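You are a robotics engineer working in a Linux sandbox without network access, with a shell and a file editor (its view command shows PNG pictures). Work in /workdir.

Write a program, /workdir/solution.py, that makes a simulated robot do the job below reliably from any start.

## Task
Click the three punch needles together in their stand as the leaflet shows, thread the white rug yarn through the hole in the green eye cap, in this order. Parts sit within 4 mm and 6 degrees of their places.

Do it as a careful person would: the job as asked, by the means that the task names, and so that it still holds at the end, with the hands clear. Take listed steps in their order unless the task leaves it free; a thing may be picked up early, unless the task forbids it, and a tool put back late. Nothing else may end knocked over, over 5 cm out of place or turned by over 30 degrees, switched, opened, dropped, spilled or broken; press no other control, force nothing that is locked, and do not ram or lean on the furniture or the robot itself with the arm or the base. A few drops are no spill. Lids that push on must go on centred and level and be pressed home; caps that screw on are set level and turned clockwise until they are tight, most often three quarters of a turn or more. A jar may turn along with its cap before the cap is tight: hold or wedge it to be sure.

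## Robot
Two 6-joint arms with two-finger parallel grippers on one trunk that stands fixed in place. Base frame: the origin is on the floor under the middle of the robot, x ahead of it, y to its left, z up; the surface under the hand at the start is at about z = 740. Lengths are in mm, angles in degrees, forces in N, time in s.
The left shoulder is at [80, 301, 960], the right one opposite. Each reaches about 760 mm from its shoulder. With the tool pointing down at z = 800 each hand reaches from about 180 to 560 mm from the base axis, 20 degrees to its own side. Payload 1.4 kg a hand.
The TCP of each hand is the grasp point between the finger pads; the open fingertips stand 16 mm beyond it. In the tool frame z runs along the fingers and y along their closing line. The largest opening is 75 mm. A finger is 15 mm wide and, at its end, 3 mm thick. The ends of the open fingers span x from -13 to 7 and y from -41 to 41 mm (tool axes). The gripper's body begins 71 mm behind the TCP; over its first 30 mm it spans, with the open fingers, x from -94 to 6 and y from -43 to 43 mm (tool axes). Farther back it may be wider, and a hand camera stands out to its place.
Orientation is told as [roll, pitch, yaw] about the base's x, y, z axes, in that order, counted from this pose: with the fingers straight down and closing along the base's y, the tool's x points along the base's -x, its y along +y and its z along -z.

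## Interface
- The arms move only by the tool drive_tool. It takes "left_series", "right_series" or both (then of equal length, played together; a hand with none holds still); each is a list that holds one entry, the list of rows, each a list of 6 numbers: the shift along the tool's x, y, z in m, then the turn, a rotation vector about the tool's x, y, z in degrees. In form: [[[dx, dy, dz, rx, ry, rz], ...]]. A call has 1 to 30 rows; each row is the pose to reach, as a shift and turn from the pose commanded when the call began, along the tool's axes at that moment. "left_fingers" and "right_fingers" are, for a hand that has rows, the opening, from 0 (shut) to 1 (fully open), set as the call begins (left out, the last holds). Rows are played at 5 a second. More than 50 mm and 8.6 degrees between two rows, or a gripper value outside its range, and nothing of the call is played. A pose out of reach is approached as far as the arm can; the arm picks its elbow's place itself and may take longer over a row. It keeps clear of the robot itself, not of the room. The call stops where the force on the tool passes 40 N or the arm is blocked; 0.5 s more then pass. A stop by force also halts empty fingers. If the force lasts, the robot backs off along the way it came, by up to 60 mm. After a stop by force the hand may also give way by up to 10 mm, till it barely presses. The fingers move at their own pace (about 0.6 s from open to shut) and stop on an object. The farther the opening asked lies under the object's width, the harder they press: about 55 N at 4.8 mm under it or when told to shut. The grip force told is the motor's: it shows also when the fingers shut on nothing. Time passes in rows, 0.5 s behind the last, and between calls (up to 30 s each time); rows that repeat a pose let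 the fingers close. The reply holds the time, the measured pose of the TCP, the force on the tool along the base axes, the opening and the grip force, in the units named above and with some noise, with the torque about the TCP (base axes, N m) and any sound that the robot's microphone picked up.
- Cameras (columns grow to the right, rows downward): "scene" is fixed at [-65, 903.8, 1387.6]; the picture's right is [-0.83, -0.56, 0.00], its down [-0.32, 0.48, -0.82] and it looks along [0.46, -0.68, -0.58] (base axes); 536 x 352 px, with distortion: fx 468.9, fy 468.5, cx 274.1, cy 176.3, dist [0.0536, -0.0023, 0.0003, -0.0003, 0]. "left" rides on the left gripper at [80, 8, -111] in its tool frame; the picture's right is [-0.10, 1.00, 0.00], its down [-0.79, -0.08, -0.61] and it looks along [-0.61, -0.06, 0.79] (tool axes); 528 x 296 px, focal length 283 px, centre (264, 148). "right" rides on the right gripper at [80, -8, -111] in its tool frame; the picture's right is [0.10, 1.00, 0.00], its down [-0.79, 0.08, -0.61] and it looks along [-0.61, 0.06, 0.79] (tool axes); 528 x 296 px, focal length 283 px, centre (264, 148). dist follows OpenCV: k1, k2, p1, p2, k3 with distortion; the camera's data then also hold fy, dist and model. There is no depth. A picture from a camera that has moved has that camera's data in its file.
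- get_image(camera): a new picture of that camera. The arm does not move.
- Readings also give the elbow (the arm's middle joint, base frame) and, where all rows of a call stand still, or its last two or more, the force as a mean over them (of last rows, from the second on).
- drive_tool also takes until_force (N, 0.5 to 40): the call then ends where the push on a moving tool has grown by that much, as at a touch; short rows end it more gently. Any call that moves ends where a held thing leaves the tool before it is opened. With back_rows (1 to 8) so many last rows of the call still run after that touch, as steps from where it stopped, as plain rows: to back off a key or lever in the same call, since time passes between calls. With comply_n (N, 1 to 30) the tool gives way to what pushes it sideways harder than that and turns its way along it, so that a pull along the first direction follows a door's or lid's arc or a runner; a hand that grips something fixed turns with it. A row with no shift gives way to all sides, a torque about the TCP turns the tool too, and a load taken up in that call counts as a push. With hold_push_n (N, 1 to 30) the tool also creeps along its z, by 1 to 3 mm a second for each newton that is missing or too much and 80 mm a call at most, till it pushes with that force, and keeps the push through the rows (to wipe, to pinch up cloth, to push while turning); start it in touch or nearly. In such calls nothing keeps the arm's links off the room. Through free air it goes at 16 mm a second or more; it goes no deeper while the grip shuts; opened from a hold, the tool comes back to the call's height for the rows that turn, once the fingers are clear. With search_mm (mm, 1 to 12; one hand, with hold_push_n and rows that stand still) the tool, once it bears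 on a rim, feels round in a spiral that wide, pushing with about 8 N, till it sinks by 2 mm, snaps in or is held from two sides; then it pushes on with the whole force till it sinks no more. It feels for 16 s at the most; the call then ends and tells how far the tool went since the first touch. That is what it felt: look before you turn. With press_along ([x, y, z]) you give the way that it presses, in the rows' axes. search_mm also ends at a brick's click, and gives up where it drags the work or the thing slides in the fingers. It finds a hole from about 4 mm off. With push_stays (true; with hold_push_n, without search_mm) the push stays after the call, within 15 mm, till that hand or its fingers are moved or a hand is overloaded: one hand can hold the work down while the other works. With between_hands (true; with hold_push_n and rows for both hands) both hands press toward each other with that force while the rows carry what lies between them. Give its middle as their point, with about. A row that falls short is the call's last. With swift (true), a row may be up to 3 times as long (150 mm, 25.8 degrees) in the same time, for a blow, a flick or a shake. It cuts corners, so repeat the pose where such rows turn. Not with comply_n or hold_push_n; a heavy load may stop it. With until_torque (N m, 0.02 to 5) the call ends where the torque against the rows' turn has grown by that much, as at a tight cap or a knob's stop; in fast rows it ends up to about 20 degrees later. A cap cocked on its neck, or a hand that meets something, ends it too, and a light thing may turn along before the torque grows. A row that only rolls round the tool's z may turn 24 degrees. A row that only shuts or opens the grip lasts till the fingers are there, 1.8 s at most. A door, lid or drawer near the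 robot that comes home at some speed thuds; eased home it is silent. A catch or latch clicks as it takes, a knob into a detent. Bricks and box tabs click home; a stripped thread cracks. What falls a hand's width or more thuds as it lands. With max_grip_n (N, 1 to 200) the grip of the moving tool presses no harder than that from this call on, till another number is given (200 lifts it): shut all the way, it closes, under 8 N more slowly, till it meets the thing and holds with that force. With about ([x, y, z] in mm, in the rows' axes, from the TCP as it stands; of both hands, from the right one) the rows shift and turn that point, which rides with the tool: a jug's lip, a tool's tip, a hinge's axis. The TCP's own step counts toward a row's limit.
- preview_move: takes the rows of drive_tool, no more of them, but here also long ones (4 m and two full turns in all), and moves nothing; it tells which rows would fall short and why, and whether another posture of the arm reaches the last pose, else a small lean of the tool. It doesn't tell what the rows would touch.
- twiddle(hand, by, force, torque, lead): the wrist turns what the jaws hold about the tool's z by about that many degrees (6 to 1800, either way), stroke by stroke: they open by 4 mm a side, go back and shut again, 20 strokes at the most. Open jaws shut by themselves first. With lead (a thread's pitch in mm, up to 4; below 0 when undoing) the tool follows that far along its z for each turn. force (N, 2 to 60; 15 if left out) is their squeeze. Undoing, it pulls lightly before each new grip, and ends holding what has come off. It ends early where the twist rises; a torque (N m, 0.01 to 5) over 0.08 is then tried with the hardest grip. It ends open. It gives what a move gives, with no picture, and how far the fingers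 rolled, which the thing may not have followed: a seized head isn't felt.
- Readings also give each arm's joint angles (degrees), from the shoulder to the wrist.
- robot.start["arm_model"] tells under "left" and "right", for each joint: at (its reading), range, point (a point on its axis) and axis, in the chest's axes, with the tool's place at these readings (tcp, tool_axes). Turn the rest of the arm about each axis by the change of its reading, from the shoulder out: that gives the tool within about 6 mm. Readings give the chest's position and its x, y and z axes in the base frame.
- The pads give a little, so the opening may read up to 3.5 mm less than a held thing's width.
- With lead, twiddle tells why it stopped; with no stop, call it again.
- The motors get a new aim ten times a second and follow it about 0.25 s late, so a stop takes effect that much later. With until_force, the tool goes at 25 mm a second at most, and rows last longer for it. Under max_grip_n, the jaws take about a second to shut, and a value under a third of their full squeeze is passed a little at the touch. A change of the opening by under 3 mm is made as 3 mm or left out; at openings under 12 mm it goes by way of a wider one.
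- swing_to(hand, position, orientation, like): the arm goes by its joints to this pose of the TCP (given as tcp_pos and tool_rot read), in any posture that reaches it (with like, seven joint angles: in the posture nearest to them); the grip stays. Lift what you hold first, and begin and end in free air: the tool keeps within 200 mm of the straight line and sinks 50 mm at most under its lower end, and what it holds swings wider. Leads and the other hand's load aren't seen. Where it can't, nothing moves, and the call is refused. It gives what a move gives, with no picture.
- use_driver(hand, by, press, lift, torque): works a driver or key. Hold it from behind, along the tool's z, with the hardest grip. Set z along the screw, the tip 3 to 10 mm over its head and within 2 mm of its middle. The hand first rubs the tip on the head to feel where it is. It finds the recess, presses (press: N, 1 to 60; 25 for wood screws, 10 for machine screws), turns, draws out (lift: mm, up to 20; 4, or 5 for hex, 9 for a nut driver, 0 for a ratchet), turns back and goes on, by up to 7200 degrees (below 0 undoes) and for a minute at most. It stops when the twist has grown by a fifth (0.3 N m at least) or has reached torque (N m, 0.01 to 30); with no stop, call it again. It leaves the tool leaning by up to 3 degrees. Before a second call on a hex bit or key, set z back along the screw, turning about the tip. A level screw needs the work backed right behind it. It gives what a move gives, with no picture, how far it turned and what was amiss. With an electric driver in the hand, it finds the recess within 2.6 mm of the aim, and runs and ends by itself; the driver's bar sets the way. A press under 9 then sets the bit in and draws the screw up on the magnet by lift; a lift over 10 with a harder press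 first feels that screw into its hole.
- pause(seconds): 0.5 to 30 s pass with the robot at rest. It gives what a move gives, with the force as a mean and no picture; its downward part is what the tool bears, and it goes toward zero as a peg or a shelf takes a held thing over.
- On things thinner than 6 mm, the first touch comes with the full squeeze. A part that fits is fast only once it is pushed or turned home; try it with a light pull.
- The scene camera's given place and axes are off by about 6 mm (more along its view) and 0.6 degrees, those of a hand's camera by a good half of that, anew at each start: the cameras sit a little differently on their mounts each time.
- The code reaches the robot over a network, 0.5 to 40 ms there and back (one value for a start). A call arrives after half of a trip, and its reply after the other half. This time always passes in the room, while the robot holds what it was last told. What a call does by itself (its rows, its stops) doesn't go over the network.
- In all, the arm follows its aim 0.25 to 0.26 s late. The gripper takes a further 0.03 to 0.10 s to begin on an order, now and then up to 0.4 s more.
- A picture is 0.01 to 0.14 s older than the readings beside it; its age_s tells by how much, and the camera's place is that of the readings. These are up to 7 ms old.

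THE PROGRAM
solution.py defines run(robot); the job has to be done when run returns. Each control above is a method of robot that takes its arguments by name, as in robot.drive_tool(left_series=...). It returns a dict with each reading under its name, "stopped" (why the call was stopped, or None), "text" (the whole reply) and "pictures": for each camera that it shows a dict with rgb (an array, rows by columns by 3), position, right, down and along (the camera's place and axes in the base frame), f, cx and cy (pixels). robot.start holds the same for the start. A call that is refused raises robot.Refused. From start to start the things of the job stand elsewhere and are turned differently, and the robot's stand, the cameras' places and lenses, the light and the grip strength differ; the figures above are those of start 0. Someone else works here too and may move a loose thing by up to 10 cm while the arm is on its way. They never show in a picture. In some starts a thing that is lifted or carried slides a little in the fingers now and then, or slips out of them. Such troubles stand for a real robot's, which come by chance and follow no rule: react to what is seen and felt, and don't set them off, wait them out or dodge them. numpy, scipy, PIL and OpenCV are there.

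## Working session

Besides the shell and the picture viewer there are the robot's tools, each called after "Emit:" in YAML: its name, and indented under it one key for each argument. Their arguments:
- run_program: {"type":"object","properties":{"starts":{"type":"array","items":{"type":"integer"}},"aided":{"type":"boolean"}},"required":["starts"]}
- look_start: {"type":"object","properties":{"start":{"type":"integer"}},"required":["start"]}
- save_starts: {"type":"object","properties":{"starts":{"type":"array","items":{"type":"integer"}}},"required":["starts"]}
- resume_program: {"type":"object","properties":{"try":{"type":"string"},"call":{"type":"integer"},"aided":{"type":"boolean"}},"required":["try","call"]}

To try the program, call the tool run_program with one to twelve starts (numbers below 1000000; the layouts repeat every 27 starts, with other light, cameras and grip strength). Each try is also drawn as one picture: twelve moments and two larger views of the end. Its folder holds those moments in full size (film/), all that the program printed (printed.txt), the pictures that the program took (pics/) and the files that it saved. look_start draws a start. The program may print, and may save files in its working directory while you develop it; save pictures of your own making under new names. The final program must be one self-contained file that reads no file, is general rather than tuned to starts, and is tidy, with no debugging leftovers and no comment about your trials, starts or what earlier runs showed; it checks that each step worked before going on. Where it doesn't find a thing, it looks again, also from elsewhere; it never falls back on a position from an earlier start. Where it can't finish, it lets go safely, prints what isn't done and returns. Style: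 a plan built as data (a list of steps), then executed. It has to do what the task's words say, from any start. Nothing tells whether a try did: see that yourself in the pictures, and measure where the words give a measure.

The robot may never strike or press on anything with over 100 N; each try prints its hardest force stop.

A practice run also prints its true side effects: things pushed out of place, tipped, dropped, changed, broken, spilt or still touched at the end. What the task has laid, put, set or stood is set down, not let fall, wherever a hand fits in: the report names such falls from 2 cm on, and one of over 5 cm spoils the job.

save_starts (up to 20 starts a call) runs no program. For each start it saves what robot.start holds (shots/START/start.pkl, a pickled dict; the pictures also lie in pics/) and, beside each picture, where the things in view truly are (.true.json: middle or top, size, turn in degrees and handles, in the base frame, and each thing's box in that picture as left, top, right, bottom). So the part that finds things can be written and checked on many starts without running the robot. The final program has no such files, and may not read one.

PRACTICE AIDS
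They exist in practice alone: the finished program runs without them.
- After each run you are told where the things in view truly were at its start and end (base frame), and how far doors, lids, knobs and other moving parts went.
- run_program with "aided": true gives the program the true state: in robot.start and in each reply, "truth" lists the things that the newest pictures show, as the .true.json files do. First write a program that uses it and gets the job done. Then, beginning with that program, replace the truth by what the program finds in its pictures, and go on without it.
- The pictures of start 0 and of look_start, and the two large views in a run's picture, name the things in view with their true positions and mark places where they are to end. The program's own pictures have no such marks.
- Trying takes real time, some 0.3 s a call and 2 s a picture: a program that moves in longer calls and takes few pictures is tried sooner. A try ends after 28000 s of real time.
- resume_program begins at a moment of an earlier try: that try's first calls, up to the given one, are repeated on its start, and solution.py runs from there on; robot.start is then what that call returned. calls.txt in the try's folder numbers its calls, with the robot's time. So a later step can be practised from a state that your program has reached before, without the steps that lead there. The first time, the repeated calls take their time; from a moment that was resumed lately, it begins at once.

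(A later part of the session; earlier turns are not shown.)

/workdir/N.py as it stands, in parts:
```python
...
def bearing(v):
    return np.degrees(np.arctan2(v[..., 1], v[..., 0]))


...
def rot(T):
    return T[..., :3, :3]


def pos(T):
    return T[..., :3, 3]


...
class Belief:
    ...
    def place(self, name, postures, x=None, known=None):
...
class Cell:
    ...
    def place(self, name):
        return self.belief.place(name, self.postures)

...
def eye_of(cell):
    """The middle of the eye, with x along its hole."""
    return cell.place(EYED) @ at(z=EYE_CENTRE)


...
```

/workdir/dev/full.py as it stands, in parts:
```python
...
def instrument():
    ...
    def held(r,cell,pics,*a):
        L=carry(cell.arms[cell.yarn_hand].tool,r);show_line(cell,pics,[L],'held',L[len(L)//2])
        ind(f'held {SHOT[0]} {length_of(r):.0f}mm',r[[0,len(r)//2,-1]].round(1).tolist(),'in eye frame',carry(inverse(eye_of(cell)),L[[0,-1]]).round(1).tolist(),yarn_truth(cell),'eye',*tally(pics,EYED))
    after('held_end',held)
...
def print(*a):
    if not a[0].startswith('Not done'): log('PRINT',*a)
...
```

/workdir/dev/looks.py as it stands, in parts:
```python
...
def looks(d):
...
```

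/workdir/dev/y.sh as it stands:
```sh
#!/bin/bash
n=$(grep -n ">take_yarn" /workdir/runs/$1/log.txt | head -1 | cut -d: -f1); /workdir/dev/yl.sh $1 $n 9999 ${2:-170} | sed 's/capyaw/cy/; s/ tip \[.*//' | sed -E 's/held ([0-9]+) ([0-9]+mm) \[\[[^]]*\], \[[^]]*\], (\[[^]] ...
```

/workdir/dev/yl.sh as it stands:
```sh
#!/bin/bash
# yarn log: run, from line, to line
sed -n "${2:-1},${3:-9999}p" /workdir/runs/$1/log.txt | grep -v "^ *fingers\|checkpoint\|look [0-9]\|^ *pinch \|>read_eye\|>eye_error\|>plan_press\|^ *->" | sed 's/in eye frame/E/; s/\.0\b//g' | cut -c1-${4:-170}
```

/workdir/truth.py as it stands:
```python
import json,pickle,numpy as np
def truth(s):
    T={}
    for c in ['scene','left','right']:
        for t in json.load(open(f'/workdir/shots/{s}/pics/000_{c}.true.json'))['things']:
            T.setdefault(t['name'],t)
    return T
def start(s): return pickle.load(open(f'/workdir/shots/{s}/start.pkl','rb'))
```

View /workdir/v/m.png

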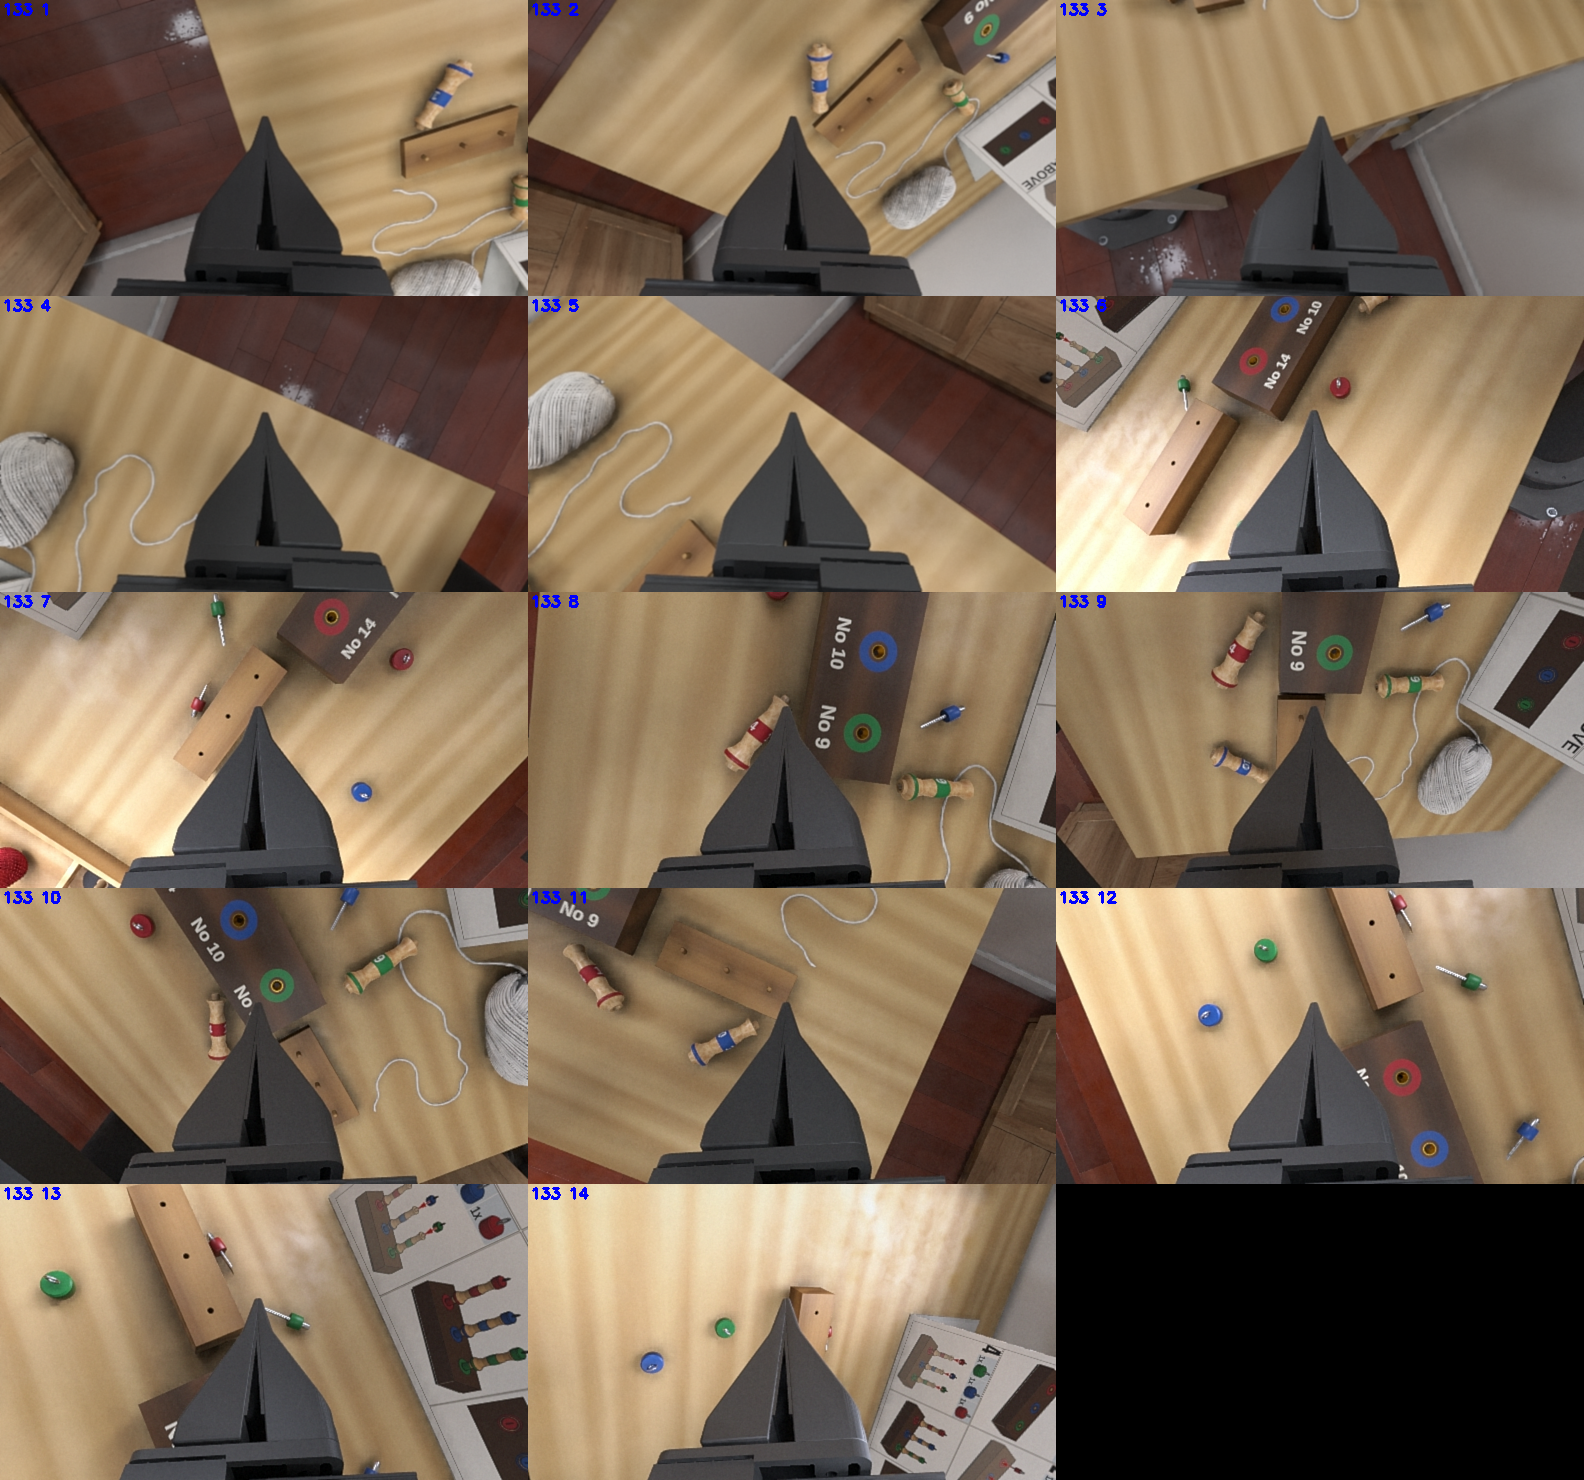

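```bash
cd /workdir && dev/y.sh 042_start134 135 | grep -v "run_up\|run_on" | sed 's/ cy [0-9-]*//' | awk 'NR<=125' | cut -c1-125
```

```text
>take_yarn [call 294]
   feed left 0.12 ('out', 33)
   feed right 0 None
   yarn end [530. -59. 742.] dir -116 len 567
  >pinch_yarn right out52 side1 [ -3. -26.   2.] s0.36 [call 296]
     held 85 56mm [60.6, -6.1, -13.3] E [[-402.2, -229.9, -113.1], [-450.7, -202.3, -112.4]] ca
     held 87 52mm [57.2, -1.8, -11.6] E [[-415.5, -240.1, -104.6], [-458.2, -210.9, -104]] capy
  >lay_yarn [call 329]
   yarn end [425.  60. 742.] dir -23 len 513
  >pinch_yarn left out52 side1 [-0.  0. -0.] s1.00 [call 345]
     held 93 0mm [6.8, -0, 14] E [[-334.7, -46.4, -108.9], [-334.7, -46.4, -108.9]]
     held 95 0mm [6.8, -0, 14] E [[-341.2, -58.5, -100.8], [-341.2, -58.5, -100.8]]
   yarn end [422.  87. 742.] dir 10 len 561
  >pinch_yarn left out35 side1 [-21.  12.   4.] s0.24 [call 377]
     held 101 68mm [36.4, 52, 23.1] E [[-322.2, -59.9, -107.3], [-345, -117.9, -111.1]]
     held 103 26mm [24.3, -13.1, 20.6] E [[-310, -49.8, -96.6], [-286.7, -60.3, -95.5]]
   yarn end [419.  87. 742.] dir 7 len 561
  >pinch_yarn left out42 side1 [-21.   8.   3.] s0.01 [call 482]
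     held 136 38mm [41.2, -2.1, 21] E [[-321.3, -46.2, -106.7], [-298.2, -75.9, -106.7]]
     held 138 38mm [41.2, -2, 21] E [[-309.4, -34.3, -96.3], [-286.6, -64.3, -96.4]] t
>feed_yarn [call 512]
   feed left 0.09 ('in', 14)
   held 143 46mm [22.9, -8.7, 50.9] E [[55.5, 0.6, -4], [27.8, -9.2, -32.9]]
   held 145 44mm [22.1, -7.5, 49.6] E [[55.5, 0.6, -3.9], [29, -7.9, -31.8]]
   feed left 0.02 ('out', 38)
   held 150 38mm [24.7, 3.4, -15.1] E [[-53.3, -2.1, 15.7], [-55.4, -2.1, 52.1]]
   feed left 0 ('in', 50)
   held 155 44mm [28.5, -1, 16.1] E [[57.4, -6, -5.2], [42.3, 1.6, -22.9]]
  >lay_yarn [call 550]
PRINT Could not push the yarn into the green eye: the yarn does not go into the eye
>take_yarn [call 557]
   feed left 0.13 ('out', 36)
   feed right 0 None
   yarn end [303.  92. 742.] dir -153 len 141
  >pinch_yarn left out32 side1 [-0.  0.  0.] s0.50 [call 566]
     held 162 22mm [28.1, 1.7, 14] E [[-304.5, 2.1, -112.9], [-323.3, 12.2, -113.1]]
     held 164 22mm [28.1, 2, 14] E [[-310.1, -12.1, -104.1], [-328.9, -1.8, -104.2]]
  >lay_yarn [call 588]
   yarn end [277.  47. 742.] dir -131 len 123
  >pinch_yarn left out38 side1 [0. 0. 0.] s0.80 [call 596]
     held 168 38mm [35.7, 23.5, 14] E [[-339.7, 27.8, -113.1], [-358, 60.4, -113.4]]
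     held 170 38mm [35.7, 23.6, 14] E [[-344.8, 13.4, -105.5], [-363, 46, -105.8]]
>feed_yarn [call 618]
   feed left 0.04 ('out', 6)
   held 175 38mm [36.8, 20.6, 14] E [[-49.1, 22.3, -1], [-17.8, 3.9, 1.5]]
  >enter_eye [call 628]
     held 179 38mm [37.1, 20.7, 13.4] E [[-36.3, 20.3, -3.5], [-4.8, 1.5, -0.3]]
     held 183 32mm [32.4, 18.8, 14.4] E [[-25.1, 15.5, 1.6], [1.9, -0.4, 1.5]]
   ENTERED False
PRINT Could not push the yarn into the green eye: the right arm stopped short
PRINT While clearing the right hand: the right arm stopped short
  >lay_yarn [call 657]
PRINT While clearing the left hand: no free way for the left arm
  >lay_yarn [call 660]
>take_yarn [call 667]
   feed left 0.13 ('out', 48)
   feed right 0 None
   yarn end [266. -28. 742.] dir -156 len 120
  >pinch_yarn left out38 side1 [-0.  0. -0.] s1.00 [call 669]
     held 189 36mm [42.5, 3.7, 14] E [[-428.5, 18.1, -116.1], [-450.1, 46.9, -116.3]]
     held 191 36mm [42.5, 3.5, 14] E [[-440.4, 5.1, -105], [-462.2, 33.6, -105.2]]
>feed_yarn [call 690]
   feed left 0.12 ('in', 58)
   held 196 34mm [39.3, 4.4, 17.1] E [[55.9, 0.4, 0.2], [23.2, -2.6, -3.7]]
  >enter_eye [call 702]
     held 200 40mm [44.9, 1.4, 18.6] E [[38.6, 2.9, 6], [0.6, -3.2, 4.1]]
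     held 204 36mm [40.6, 8.4, 18.3] E [[44.5, 4.9, 3.1], [10.3, 3.8, -4.7]]
     held 208 34mm [38.5, 7.8, 17] E [[40.6, -0.9, 11.4], [8.4, 0.1, 4.6]]
     held 212 38mm [42.3, 8.7, 14.9] E [[26.7, -0.5, 6.6], [-9.3, 1.6, 0.3]]
   ENTERED True
   held 217 34mm [38.5, 7.6, 15.6] E [[52.1, -0.9, 9.7], [19.9, -0.1, 2.7]]
  >enter_eye [call 752]
     held 221 38mm [42, 9.7, 17.3] E [[38.9, -1.8, 9], [3.2, -1.3, 0.4]]
     held 225 36mm [39.3, 10, 15] E [[30.1, -0.3, 10.7], [-3, 2.5, 1.9]]
   ENTERED True
   feed left 0.28 ('out', 43)
   held 231 34mm [39.4, 3.2, 21] E [[-55.2, 4.7, -3.2], [-22.1, 2.2, -7.9]]
  >enter_eye [call 788]
     held 235 40mm [43.4, 3.1, 10.2] E [[-37.7, 0.2, 6.2], [-1.3, 6.7, 7.9]]
     held 239 40mm [41.8, 6.1, 26.3] E [[-39.9, -8.3, -3.6], [-4.1, -15.4, -10.9]] tip
     held 243 32mm [37.4, 4.4, 17.7] E [[-40, 11.1, 9], [-8.8, 8.7, 6.6]]
     held 247 38mm [40.7, 2.5, 24.3] E [[-35.8, 1.6, 2.1], [-1.4, -3.7, -6.6]]
   ENTERED False
   held 252 34mm [38.3, 4, 19.2] E [[-52.7, 4.1, 11.6], [-20.9, 2.2, 6.8]]
  >enter_eye [call 851]
     held 256 32mm [37.5, 4.4, 19.1] E [[-36.7, 1.8, 5.8], [-5.6, 0.3, 2.3]]
     held 260 40mm [26.6, 5.3, 45.8] E [[-25.7, 2.2, 3.1], [-4.4, -20.8, -18.3]]
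   ENTERED False
   feed left 0.29 ('out', 37)
   held 266 32mm [37.8, 4.2, 17.2] E [[-50.6, -0.9, 0.5], [-19.2, 2, 1.1]]
  >enter_eye [call 882]
     held 270 40mm [39.7, 1.6, 25.4] E [[-36.6, -2.1, 2.3], [-2.3, -2.8, -6.3]]
     held 274 32mm [38.1, 4, 16.2] E [[-37, -2.3, 10.2], [-5.8, 2.2, 11.5]]
     held 278 32mm [37.3, 4, 17.4] E [[-36.6, -3.5, 0.1], [-5.4, -1.8, 0.4]]
     held 282 38mm [40.5, -2.5, 13] E [[-24.4, -2.9, 0.4], [7.6, 8.3, -0.5]]
   ENTERED True
  >push_in [call 919]
     held 286 36mm [16.3, -8, 46.8] E [[-4.2, -1.7, -0.8], [10, -11.2, -31.4]]
   held 291 32mm [38.5, 0.2, 14.7] E [[-49.1, -2.9, 1.4], [-18.2, 4.7, 0.1]]
  >enter_eye [call 935]
     held 295 34mm [40.3, 0.1, 14.7] E [[-34.7, -9.3, 4.4], [-2.1, -1.5, 3]]
     held 299 40mm [44.1, -0.6, 8.2] E [[-38, -8.4, 3.6], [-2.8, 4.7, 6.9]]
     held 303 36mm [41.8, -1, 15.9] E [[-42.1, -16.1, -3.2], [-8.2, -7.6, -7.3]]
     held 307 34mm [40.2, -0.2, 14.9] E [[-39.4, -9, 3.5], [-7, -0.8, 1.8]]
     held 311 34mm [33.1, 0.2, 26.4] E [[-25.2, -7.8, 2.5], [2, -8.2, -8]]
   ENTERED False
   feed left 0.37 ('out', 45)
   held 317 34mm [39.9, -0.9, 19.2] E [[-52.9, 1.1, -2.1], [-19.7, -3.3, -3.5]]
  >enter_eye [call 1007]
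     held 321 34mm [40.2, -1.2, 14.5] E [[-39.4, 4.4, 2.5], [-6.1, 3.3, 4.6]]
     held 325 36mm [40.4, -1.3, 12.1] E [[-39.4, 1.8, -1.1], [-5.9, 1.6, 2.7]]
     held 329 38mm [41.9, 0.4, 10.7] E [[-39.3, -1, -3.2], [-4.6, -1.7, 3]]
     held 333 34mm [31.2, 3.1, 29.8] E [[-27.1, 0, -4.9], [-2.5, -14.3, -11.6]]
   ENTERED False
   held 338 34mm [40.4, -0.3, 14.7] E [[-54.5, -1.7, -5.8], [-21, -3.4, -3.4]]
  >enter_eye [call 1054]
     held 342 42mm [45, 2, 14] E [[-39.2, 0.7, -1.6], [-1.3, -2.5, 3.6]]
     held 346 34mm [40, -0.8, 18.3] E [[-43.3, 1.6, -6.1], [-10, -2.4, -6.3]]
     held 350 44mm [45.8, -4.6, 24.8] E [[-39.7, 3.7, 0.7], [-0.1, -2.3, -6.5]]
     held 352 42mm [44.1, -4.2, 23.5] E [[-39.8, 3.7, 0.7], [-1.8, -1.6, -5.4]]
     held 356 34mm [40.2, -0.3, 16.1] E [[-43.1, 4.8, 10.8], [-9.6, 2, 11.4]]
   ENTERED False
  >lay_yarn [call 1099]
PRINT Could not push the yarn into the green eye: the yarn does not go into the eye
```

```bash
cd /workdir && awk '/>enter_eye \[call 788\]/,/>enter_eye \[call 935\]/' runs/042_start134/log.txt | grep "run_up\|run_on\|held\|look" | sed -E 's/held ([0-9]+) ([0-9]+mm) \[\[[^]]*\], \[[^]]*\], (\[[^]]*\])\]/held \1 \2 \3/; s/in eye frame/E/; s/capyaw.*eye/eye/' | cut -c1-150 | head -48; cat dev/ymont.py; ls runs/042_start134/y*held* | wc -l
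```

```text
     run_up calls 8 miss [ 0.1 -0.8  0.5] tip [-5.3 -0.9  0.7] q [  8.   2. 129.  18. 122. -44.]
    look 232 l found 4 missed ['red cap'] green cap: 21/25 moved 0.0 err [-0.6  0.4 -0.3] tilt 1/0 yaw 84 z 896
    look 233 r found 5 missed ['green handle', 'red cap'] green cap: 33/40 moved 0.0 err [-0.6  0.4 -0.3] tilt 1/0 yaw 84 z 896
    look 234 r found 6 missed ['green handle'] green cap: 35/40 moved 0.0 err [-0.6  0.4 -0.3] tilt 1/0 yaw 84 z 896
     held 235 40mm [43.4, 3.1, 10.2] E [[-37.7, 0.2, 6.2], [-1.3, 6.7, 7.9]] eye 3 0
     run_up calls 8 miss [ 1.4 -0.8  0.7] tip [-4.  -1.6 -1. ] q [  7.   5. 129.  16. 122. -46.]
    look 236 l found 4 missed ['red cap'] green cap: 21/24 moved 0.0 err [-0.6  0.4 -0.3] tilt 1/0 yaw 84 z 896
    look 237 r found 4 missed ['green handle', 'red cap'] green cap: 32/40 moved 0.0 err [-0.6  0.4 -0.3] tilt 1/0 yaw 84 z 896
    look 238 r found 3 missed ['green handle', 'red cap'] green cap: 36/40 moved 0.0 err [-0.6  0.4 -0.3] tilt 1/0 yaw 84 z 896
     held 239 40mm [41.8, 6.1, 26.3] E [[-39.9, -8.3, -3.6], [-4.1, -15.4, -10.9]] eye 3 0
     run_up calls 8 miss [ 1.3 -0.4  1.3] tip [-4.4  2.3  1.3] q [  9.   1. 130.  20. 123. -43.]
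    look 240 l found 3 missed ['red cap'] green cap: 17/21 moved 0.0 err [-0.6  0.4 -0.3] tilt 0/0 yaw 84 z 896
    look 241 r found 6 missed [] green cap: 40/40 moved 0.0 err [-0.6  0.4 -0.3] tilt 0/0 yaw 84 z 896
    look 242 r found 5 missed ['red point'] green cap: 36/40 moved 0.0 err [-0.6  0.4 -0.3] tilt 0/0 yaw 84 z 896
     held 243 32mm [37.4, 4.4, 17.7] E [[-40.0, 11.1, 9.0], [-8.8, 8.7, 6.6]] eye 3 0
     run_up calls 8 miss [ 0.2 -0.7  0.9] tip [-5.3 -0.6 -0.1] q [  7.   2. 130.  17. 121. -45.]
    look 244 l found 4 missed ['red cap'] green cap: 23/27 moved 0.0 err [-0.6  0.4 -0.3] tilt 0/0 yaw 84 z 896
    look 245 r found 6 missed ['red cap'] green cap: 36/40 moved 0.0 err [-0.6  0.4 -0.3] tilt 0/0 yaw 84 z 896
    look 246 r found 4 missed ['green handle'] green cap: 30/40 moved 0.0 err [-0.6  0.4 -0.3] tilt 0/0 yaw 84 z 896
     held 247 38mm [40.7, 2.5, 24.3] E [[-35.8, 1.6, 2.1], [-1.4, -3.7, -6.6]] eye 3 0
  look 248 l found 2 missed ['red cap'] green cap: - moved 0.0 err [-0.6  0.4 -0.3] tilt 0/0 yaw 84 z 896
  look 249 l found 2 missed ['red cap'] green cap: - moved 0.0 err [-0.6  0.4 -0.3] tilt 0/0 yaw 84 z 896
  look 250 r found 4 missed ['red point', 'green handle', 'red cap'] green cap: 37/40 moved 0.0 err [-0.6  0.4 -0.3] tilt 0/0 yaw 84 z 896
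  look 251 r found 4 missed ['green handle', 'red cap'] green cap: 38/40 moved 0.0 err [-0.6  0.4 -0.3] tilt 0/0 yaw 84 z 896
   held 252 34mm [38.3, 4.0, 19.2] E [[-52.7, 4.1, 11.6], [-20.9, 2.2, 6.8]] eye 2 0
     run_up calls 6 miss [ 0.5 -0.3 -0. ] tip [-5.3  1.   2. ] q [  8.   1. 130.  18. 122. -44.]
    look 253 l found 4 missed ['red cap'] green cap: 20/25 moved 0.0 err [-0.6  0.4 -0.3] tilt 0/0 yaw 84 z 896
    look 254 r found 5 missed ['green handle'] green cap: 34/40 moved 0.0 err [-0.6  0.4 -0.3] tilt 0/0 yaw 84 z 896
    look 255 r found 3 missed ['red point', 'green handle', 'red cap'] green cap: 33/40 moved 0.0 err [-0.6  0.4 -0.3] tilt 0/0 yaw 84 z 896
     held 256 32mm [37.5, 4.4, 19.1] E [[-36.7, 1.8, 5.8], [-5.6, 0.3, 2.3]] eye 3 0
     run_on 12 miss [-0.2  1.4  0.1] tip [ 5.2 -0.1 -0.2]
    look 257 l found 4 missed ['red cap'] green cap: 36/40 moved 0.0 err [-0.6  0.4 -0.3] tilt 0/0 yaw 84 z 896
    look 258 r found 6 missed ['green handle'] green cap: 38/40 moved 0.0 err [-0.6  0.4 -0.3] tilt 0/0 yaw 84 z 896
    look 259 r found 6 missed ['green handle', 'red cap'] green cap: 34/40 moved 0.0 err [-0.6  0.4 -0.3] tilt 0/0 yaw 84 z 896
     held 260 40mm [26.6, 5.3, 45.8] E [[-25.7, 2.2, 3.1], [-4.4, -20.8, -18.3]] eye 3 0
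    look 261 r found 5 missed ['green handle'] green cap: 33/40 moved 0.0 err [-0.6  0.4 -0.3] tilt 0/0 yaw 84 z 896
  look 262 l found 3 missed ['red cap'] green cap: 15/15 moved 0.0 err [-0.6  0.4 -0.3] tilt 0/0 yaw 84 z 896
  look 263 l found 3 missed ['red cap'] green cap: 15/15 moved 0.0 err [-0.6  0.4 -0.3] tilt 0/0 yaw 84 z 896
  look 264 r found 6 missed [] green cap: 36/40 moved 0.0 err [-0.6  0.4 -0.4] tilt 0/0 yaw 84 z 896
  look 265 r found 4 missed [] green cap: 40/40 moved 0.0 err [-0.6  0.4 -0.4] tilt 0/0 yaw 84 z 896
   held 266 32mm [37.8, 4.2, 17.2] E [[-50.6, -0.9, 0.5], [-19.2, 2.0, 1.1]] eye 3 0
     run_up calls 4 miss [ 0.3  0.2 -0.8] tip [-5.9 -0.1  1.8] q [  6.  15. 112.  38. 124. -32.]
    look 267 l found 4 missed ['red cap'] green cap: 22/27 moved 0.0 err [-0.6  0.4 -0.4] tilt 0/0 yaw 84 z 896
    look 268 r found 4 missed ['red cap'] green cap: 38/40 moved 0.0 err [-0.6  0.4 -0.4] tilt 0/0 yaw 84 z 896
    look 269 r found 5 missed [] green cap: 35/40 moved 0.0 err [-0.6  0.4 -0.4] tilt 0/0 yaw 84 z 896
     held 270 40mm [39.7, 1.6, 25.4] E [[-36.6, -2.1, 2.3], [-2.3, -2.8, -6.3]] eye 3 0
     run_up calls 8 miss [-0.  -1.7  0.9] tip [-4.  -1.   3.1] q [  6.  14. 110.  41. 124. -32.]
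    look 271 l found 4 missed ['red cap'] green cap: 23/25 moved 0.0 err [-0.6  0.4 -0.4] tilt 0/0 yaw 84 z 896
import sys,glob,cv2,numpy as np
d=sys.argv[1];ks=[int(x) for x in sys.argv[2:]]
ims=[]
for f in sorted(glob.glob(f'/workdir/runs/{d}/y[0-9]*.jpg')):
    k=int(f.split('/')[-1][1:4])
    if ks and k not in ks: continue
    im=cv2.imread(f);cv2.putText(im,str(k),(3,18),0,.6,(0,0,255),2);ims.append(im)
W=max(1620,max(i.shape[1] for i in ims));rows=[];row=[]
for im in ims:
    if sum(i.shape[1]+6 for i in row)+im.shape[1]>W: rows.append(row);row=[]
    row.append(im)
rows.append(row)
out=np.zeros((276*len(rows),W+30,3),np.uint8)
for r,row in enumerate(rows):
    x=0
    for im in row: out[276*r:276*r+270,x:x+im.shape[1]]=im;x+=im.shape[1]+6
cv2.imwrite('/workdir/v/m.png',out)
60
```

```bash
cd /workdir && python3 dev/ymont.py 042_start134 21 22 23 24 25 26 27 28 29 30 31 32 && grep -n "held [0-9]* " runs/042_start134/log.txt | sed -n '21,32p' | cut -c1-40; sed -n '/^def watch(/,/^def [a-z]/p;/^def agreement/,/^def [a-z]/p;/^def trace_yarn/,/^def [a-z]/p' src/pb*
```

```text
def agreement(cell, pictures, spot):
    """The evidence of several pictures together, in which one that denies the yarn weighs most."""
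    evidence = [yarn_evidence(cell, picture, spot) for picture in pictures]
    return lambda points, ways: np.exp(np.mean([np.log(shown(points, ways) + 0.08) for shown in evidence], 0)) - 0.08


def cone(*rings):
def trace_yarn(value, starts, penalties, way, spread, expected=0.0):
    """The likeliest run of the yarn from one of some starts to its tip, setting out within an angle of a direction.

    Up to its expected length, little evidence is enough.
    """
    bends, angles = cone((0, 1), (9, 6), (24, 6))
    ways, off = cone(*((angle, 1 + angle // 3) for angle in range(0, spread + 1, 15)))
    paths, ways = np.repeat(starts, len(ways), 0)[:, None], np.tile(spin(frame_along(way), ways), (len(starts), 1))
    totals = -(penalties[:, None] + (off / 70) ** 2).ravel()
    best, dips = (totals.max(), paths[totals.argmax()]), np.zeros(len(totals))
    parents, costs = np.arange(len(totals)), 0
    while len(parents) and (length := paths.shape[1] * YARN_STEP) <= (1.25 * expected or LONGEST_RUN):
        tips = paths[parents, -1] + YARN_STEP * ways
        gains = YARN_STEP * (value(tips, ways) - np.interp(length - expected, [-5, 1, 9], [0.17, 0.43, 0.43 + 0.15 * (expected > 0)])) - costs
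        totals, dips = totals[parents] + gains, np.maximum(dips[parents] - gains, 0)
        order = np.argsort(-totals)[:4000]
        order = order[(dips[order] < 3) & (norm(paths[parents[order], :-4] - tips[order, None]) > 8).all(-1)]
        keep = order[np.sort(np.unique(np.round(np.hstack([tips / 0.9, ways / 0.3])[order]), True, axis=0)[1])[:600]]
        paths, totals, dips = np.hstack([paths[parents[keep]], tips[keep, None]]), totals[keep], dips[keep]
        best = max([best, *zip(totals[:1], paths[:1])], key=lambda offer: offer[0])
        ways = np.einsum("nij,bj->nbi", frame_along(ways[keep]), bends).reshape(-1, 3)
        parents, costs = np.repeat(np.arange(len(keep)), len(bends)), np.tile((angles / 45) ** 2, len(keep))
    return best[1]


def patch(centre, way, reach):
def watch(cell, spots, way, hands, pictures, count, keep_off=()):
    """Add pictures that show some spots along a direction from different sides, with nothing pale behind them."""
    pale, target, pictures = cell.furniture["leaflet"] + cell.furniture["skein"], spots.mean(0), list(pictures)
    screens = [cell.shape(name) for name in cell.known() if name in PARTS and name != EYED]
    screens += [shape for hand in HANDS if hand not in hands for shape in cell.arm_shapes(hand)]

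    def dark_ground(sights):
        behind = target + sights[..., None, :] * np.arange(0.0, 330, 10)[:, None]
        return np.clip(clearance(behind, 0, pale, 25).min(-1) / 25, 0.1, 1)

    def rate(sights):
        before = spots[:, None, None] - sights[:, None] * np.geomspace(3, 200, 20)[:, None]
        worth = dark_ground(sights) * (1 - (sights @ way) ** 2) ** 2
        worth *= np.clip(clearance(before, 0, screens, 3).min(-1) / 3, 0.03, 1).mean(0) ** 3
        taken = [unit(target - pos(picture.place)) for picture in pictures]
        for sight in taken:
            share = dark_ground(sight) / max(sum(map(dark_ground, taken)), 0.2)
            worth *= np.clip(np.abs(sights @ unit(np.cross(sight, way))), 0.1, 0.85) ** (2 * share)
        return worth

    for _ in range(count):
        pictures.append(cell.view(target, (0, 70), hands, rate, keep_off))
    return picturesTraceback (most recent call last):
  File "/workdir/dev/ymont.py", line 8, in <module>
    W=max(1620,max(i.shape[1] for i in ims));rows=[];row=[]
               ~~~^^^^^^^^^^^^^^^^^^^^^^^^^
ValueError: max() iterable argument is empty
```

View /workdir/v/m.png

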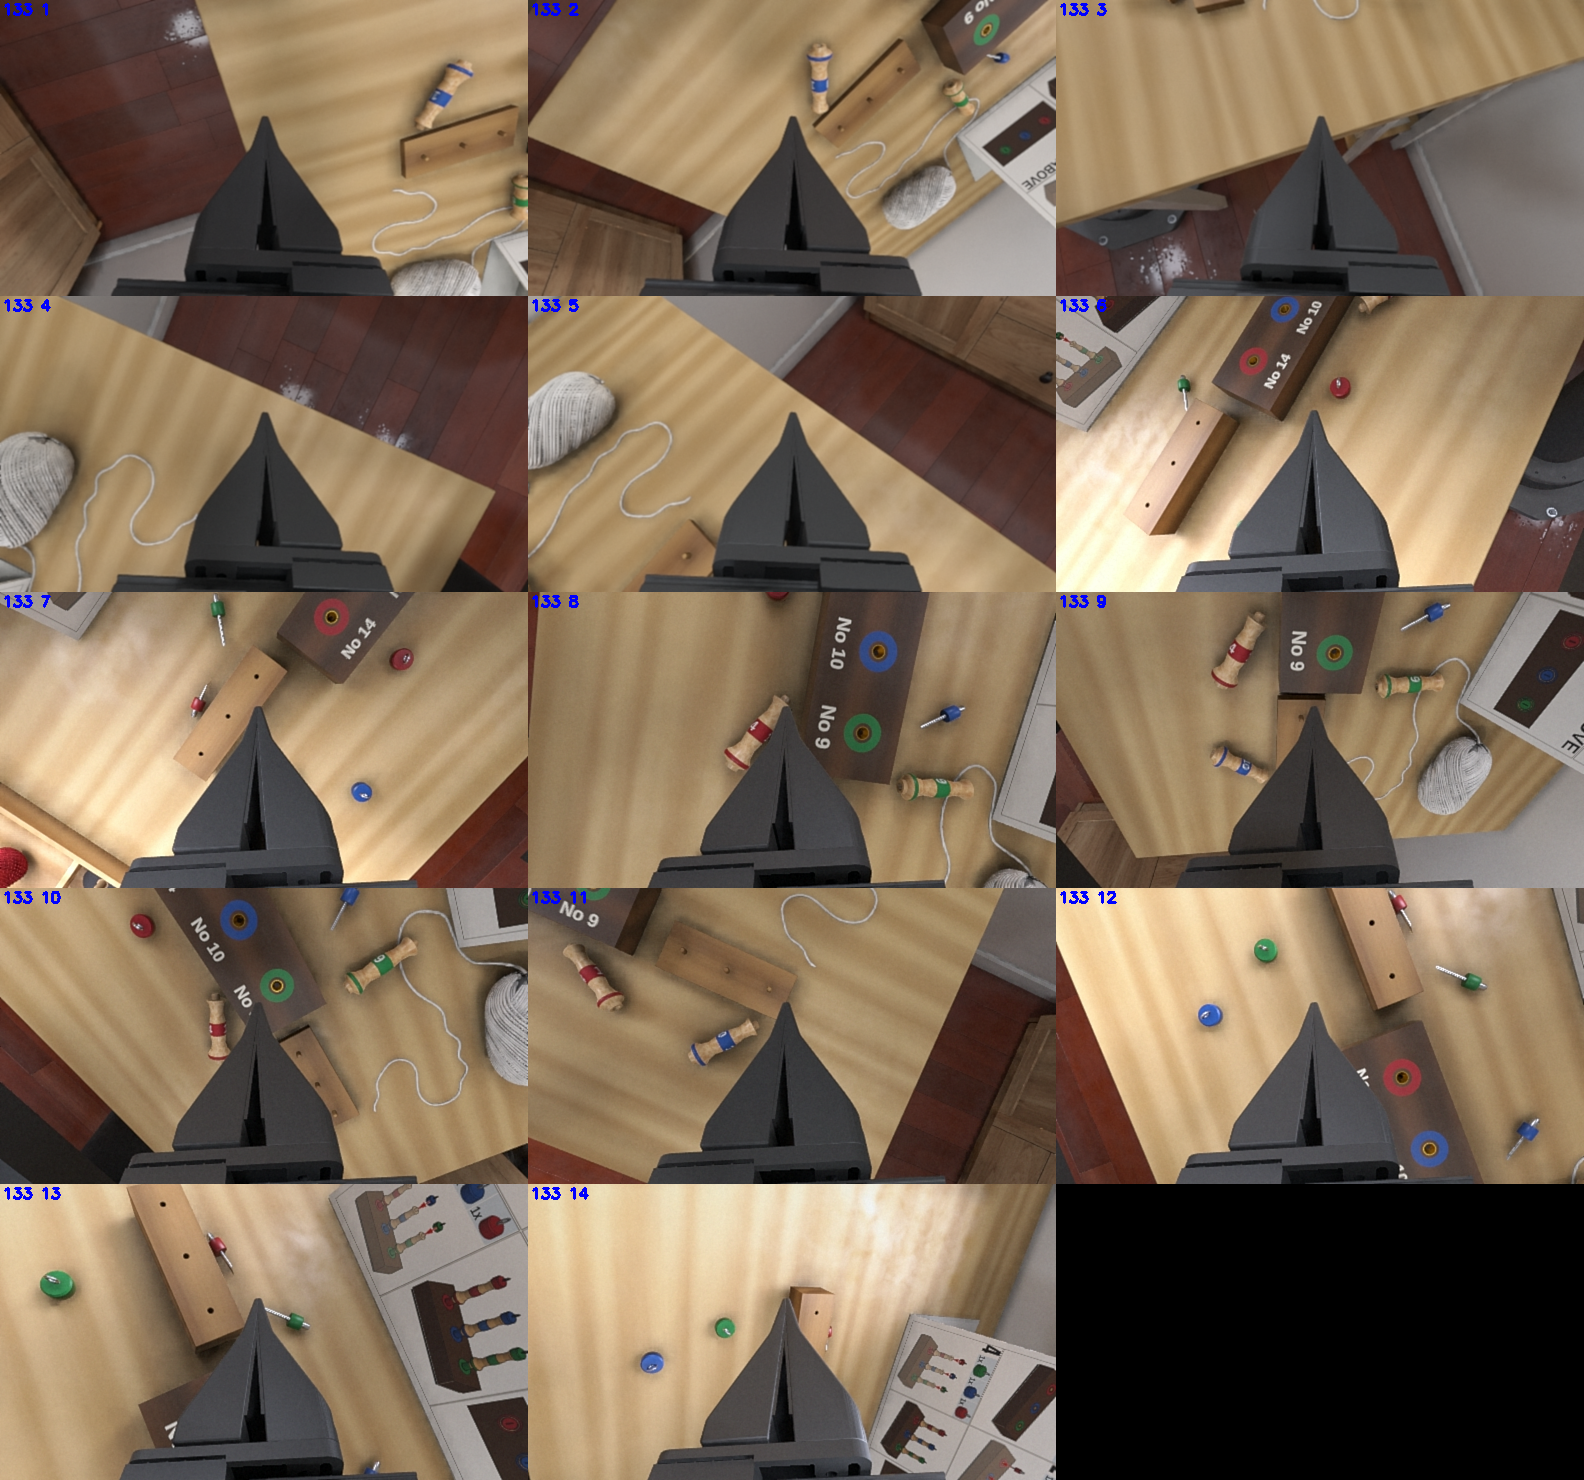

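```bash
cd /workdir && python3 dev/ymont.py 042_start134 231 235 239 243 247 252 256 260 270 274 278 282
```

```text
(no output)
```

View /workdir/v/m.png

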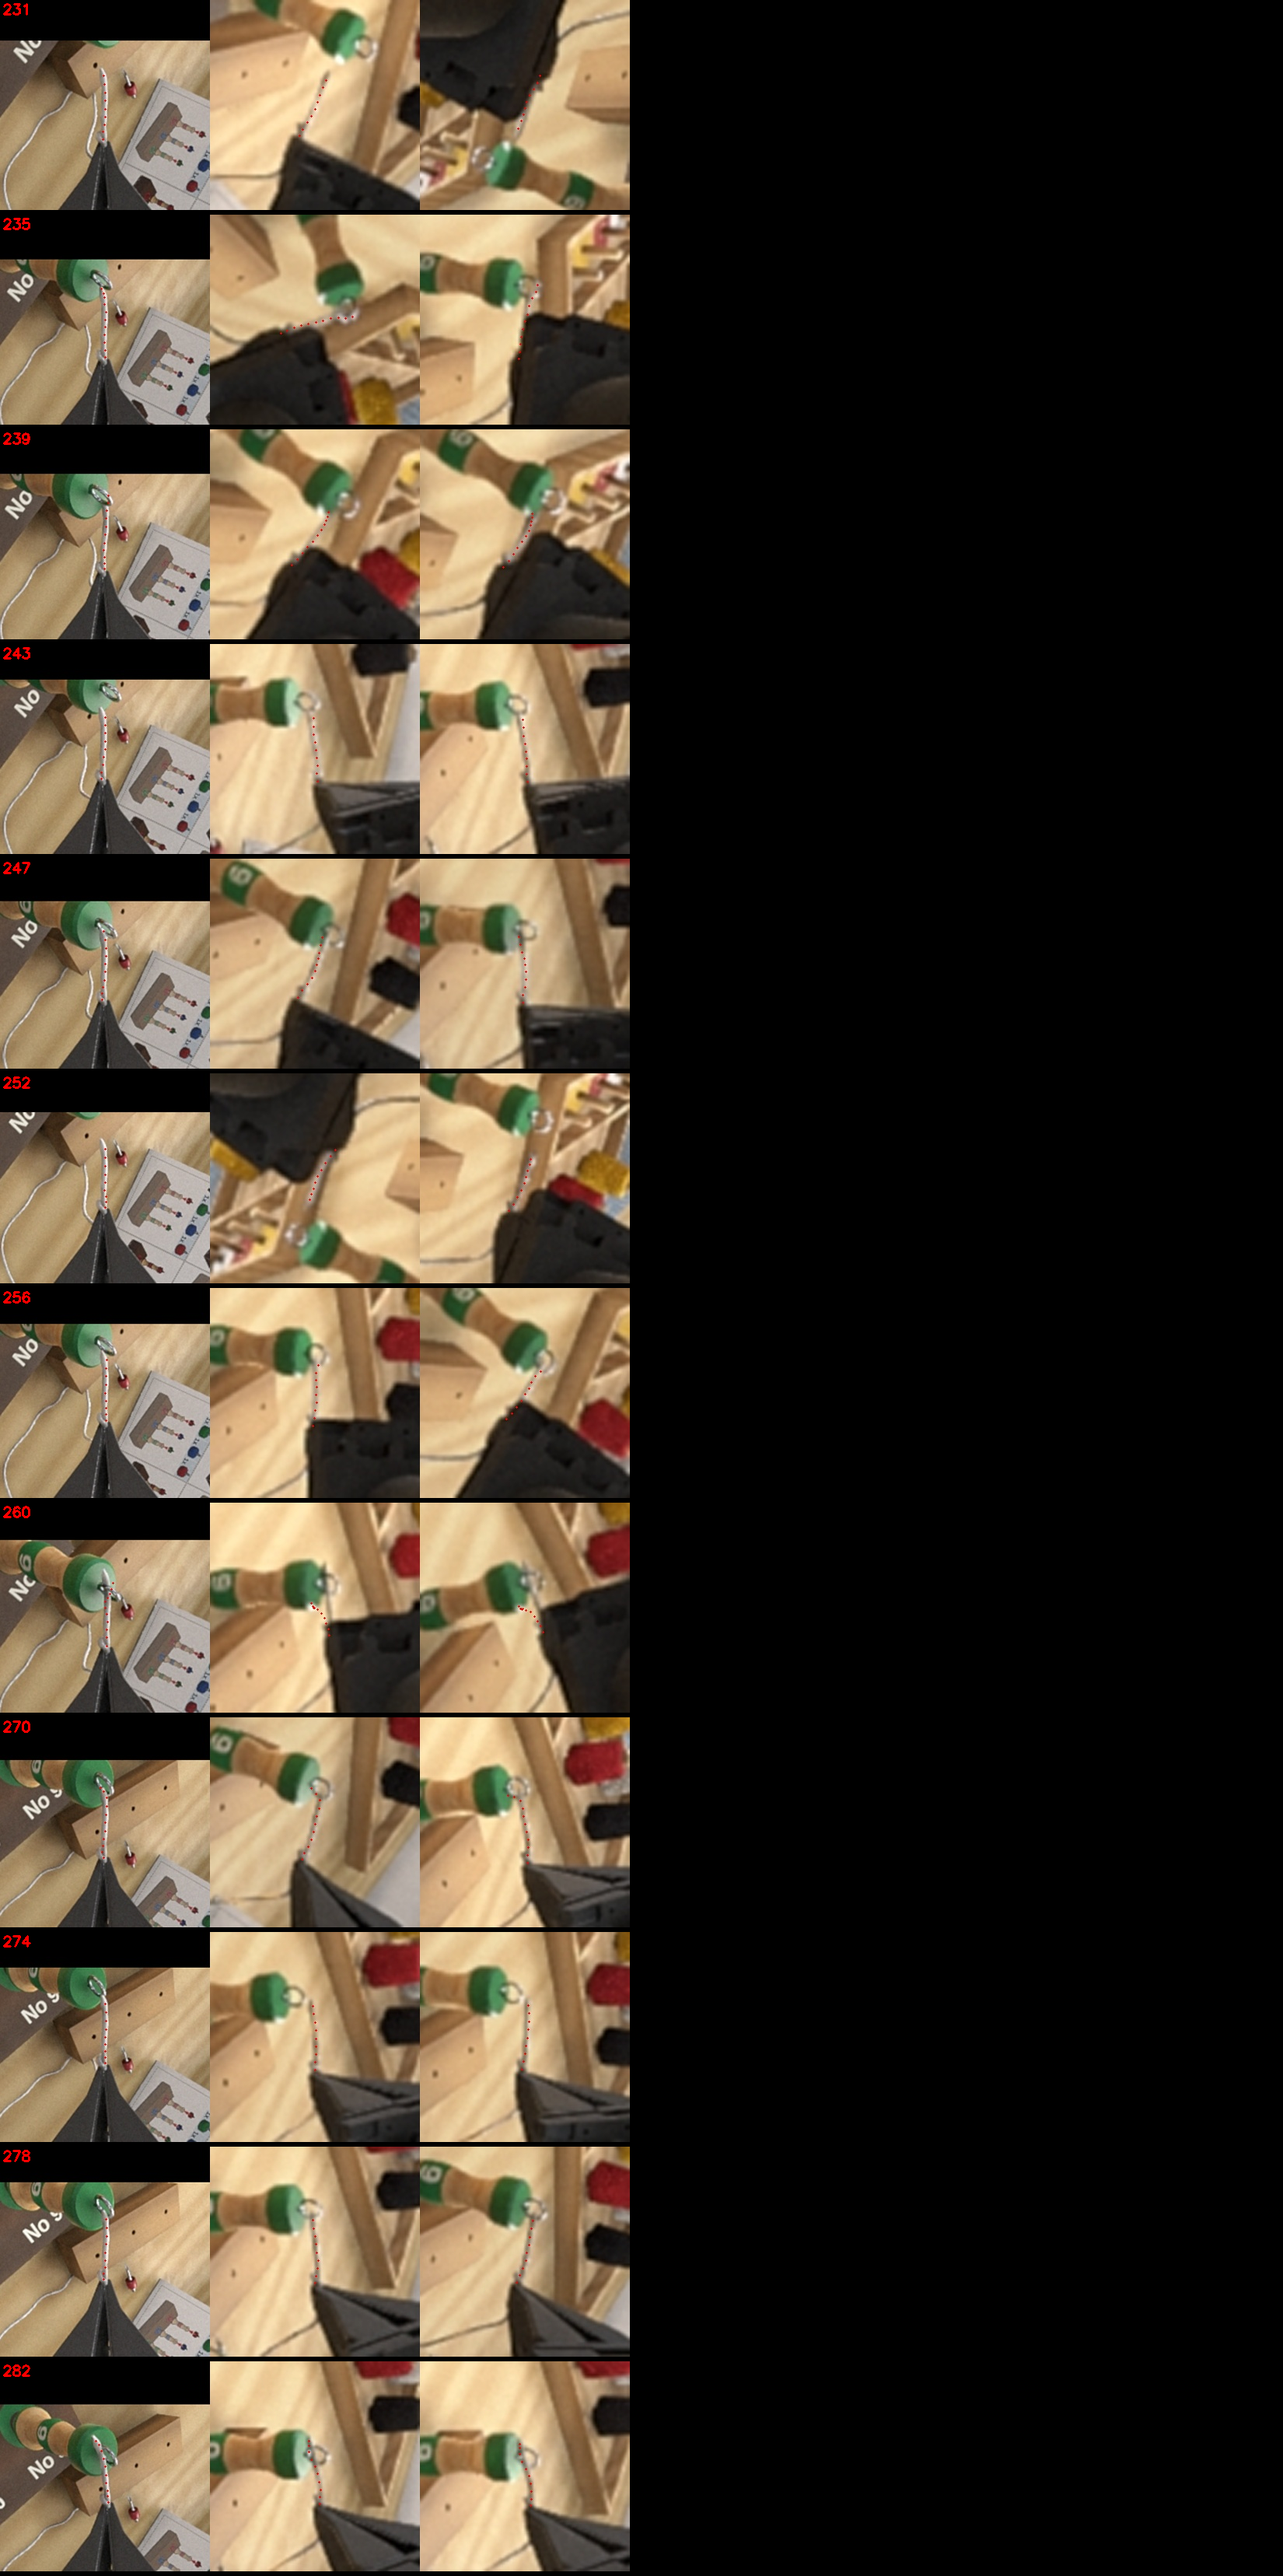

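```bash
cd /workdir && grep -n "eye error\|>read_eye\|>square_eye\|PRINT" runs/042_start134/log.txt | cut -c1-110 | head -40; grep "green cap:" runs/042_start134/log.txt | sed -E 's/.*look ([0-9]+).*yaw (-?[0-9]+).*/\1 \2/' | awk '{if($2!=p)printf "%s:%s ",$1,$2;p=$2}'; echo; python3 -c "
import truth
t=truth.truth(26)
print([(x['name'],round(x['yaw'])) for x in (t if isinstance(t,list) else t.values()) if 'stand' in x['name']])"; cd dev; cat > t_e.py <<'E'
from looks import *
for k,n,c,p,T in looks('042_start134'):
    if k in (120,140,175,200,215,231,250,262,278,300,330):
        print(k,n,round(bearing(rot(c.place('green cap'))[:,0])),round(bearing(rot(c.place('stand'))[:,0])),pos(eye_of(c)).round(),pos(p.place).round())
E
OMP_NUM_THREADS=1 timeout 200 python3 t_e.py
```

```text
158:    >read_eye green cap [call 228]
199:>square_eye green cap [call 287]
201:    >read_eye green cap [call 287]
204:    >read_eye green cap [call 290]
207:    >read_eye green cap [call 292]
210:   eye error 0.0
414:PRINT Could not push the yarn into the green eye: the yarn does not go into the eye
503:PRINT Could not push the yarn into the green eye: the right arm stopped short
505:PRINT While clearing the right hand: the right arm stopped short
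510:PRINT While clearing the left hand: no free way for the left arm
604:  >read_eye green cap [call 774]
668:  >read_eye green cap [call 869]
761:  >read_eye green cap [call 994]
842:  >read_eye green cap [call 1095]
850:PRINT Could not push the yarn into the green eye: the yarn does not go into the eye
63:-55 68:-54 69:84 72:85 79:84 
[('needle stand', 83)]
120 green cap 84 84 [369. 410. 902.] [314. 662. 990.]
140 green cap 84 84 [369. 411. 902.] [ 342.  429. 1032.]
215 green cap 83 83 [369. 411. 902.] [ 506.  158. 1060.]
250 green cap 131 83 [369. 411. 902.] [ 215.   23. 1061.]
262 green cap 137 83 [369. 411. 902.] [ 316.  353. 1022.]
300 green cap 137 83 [369. 411. 902.] [320. 369. 999.]
330 green cap 177 83 [369. 411. 902.] [329. 338. 996.]
```

```bash
cd /workdir && sed -n 490,512p runs/042_start134/log.txt | cut -c1-170; awk '$1>=644 && $1<=660' runs/042_start134/calls.txt | cut -c1-200; cat dev/calls.py | head -30
```

```text
    look 178 r found 5 missed ['red cap'] green cap: 20/32 moved 0.0 err [-0.6  0.3 -0.2] tilt 0/0 yaw 84 z 896
     held 179 38mm [[6.8, -0.0, 14.0], [21.5, 12.5, 13.7], [37.1, 20.7, 13.4]] in eye frame [[-36.3, 20.3, -3.5], [-4.8, 1.5, -0.3]] capyaw 84 tip [-26. -29.   5.] eye 3 
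     run_on 12 miss [-1.7  0.7 -1. ] tip [ 5.8 -2.8  2.7]
    look 180 l found 3 missed ['red cap'] green cap: 36/40 moved 0.0 err [-0.6  0.4 -0.2] tilt 1/0 yaw 84 z 896
    fingers r 75.0 -> 75.0 f [-0.2  0.7  0.7]
    look 181 r found 4 missed ['blue point'] green cap: 39/40 moved 0.0 err [-0.6  0.4 -0.3] tilt 1/0 yaw 84 z 896
    fingers r 75.0 -> 75.0 f [-3.5 -2.7 -0.8]
    look 182 r found 6 missed [] green cap: 38/40 moved 0.0 err [-0.5  0.4 -0.3] tilt 1/0 yaw 84 z 896
     held 183 32mm [[6.8, 0.9, 12.0], [19.1, 10.5, 11.3], [32.4, 18.8, 14.4]] in eye frame [[-25.1, 15.5, 1.6], [1.9, -0.4, 1.5]] capyaw 84 tip [-22. -18.   8.] eye 3 0
   ENTERED False
  look 184 l found 1 missed ['red cap'] green cap: - moved 0.0 err [-0.6  0.4 -0.3] tilt 1/0 yaw 84 z 896
  look 185 l found 2 missed ['red cap'] green cap: 11/11 moved 0.0 err [-0.5  0.4 -0.3] tilt 1/0 yaw 84 z 896
  TROUBLE the right arm stopped short
PRINT Could not push the yarn into the green eye: the right arm stopped short
>recover [call 655]
PRINT While clearing the right hand: the right arm stopped short
  >lay_yarn [call 657]
     feed left 0.13 ('out', 38)
     feed right 0 None
    TROUBLE no free way for the left arm
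PRINT While clearing the left hand: no free way for the left arm
  >lay_yarn [call 660]
     feed left 0.12 ('in', 1)
644 1224.8 s get_image
645 1231.5 s drive_tool
646 1232.4 s drive_tool
647 1233.4 s drive_tool
648 1233.4 s get_image
649 1235.8 s drive_tool
650 1235.8 s get_image
651 1239.9 s drive_tool
652 1239.9 s get_image
653 1241.2 s drive_tool
654 1241.2 s get_image
655 1242.1 s drive_tool
656 1242.9 s drive_tool
657 1245.2 s drive_tool
658 1250.6 s drive_tool
659 1257.1 s drive_tool
660 1260.2 s drive_tool
from load import *
d,hand,a,b=sys.argv[1],sys.argv[2],int(sys.argv[3]),int(sys.argv[4])
for i,(n,kw,r) in enumerate(records(d)):
    if a<=i<=b and n=='drive_tool' and hand+'_series' in kw: print(i,np.shape(kw[hand+'_series'])[1],r[hand+'_tcp_pos'],r[hand+'_tool_rot'],r.get(hand+'_mean force') or r[hand+'_ft_force'],r[hand+'_finger_gap'],np.delete(r[hand+'_joint angles'],2).round().astype(int),r.get('heard') or '')
```

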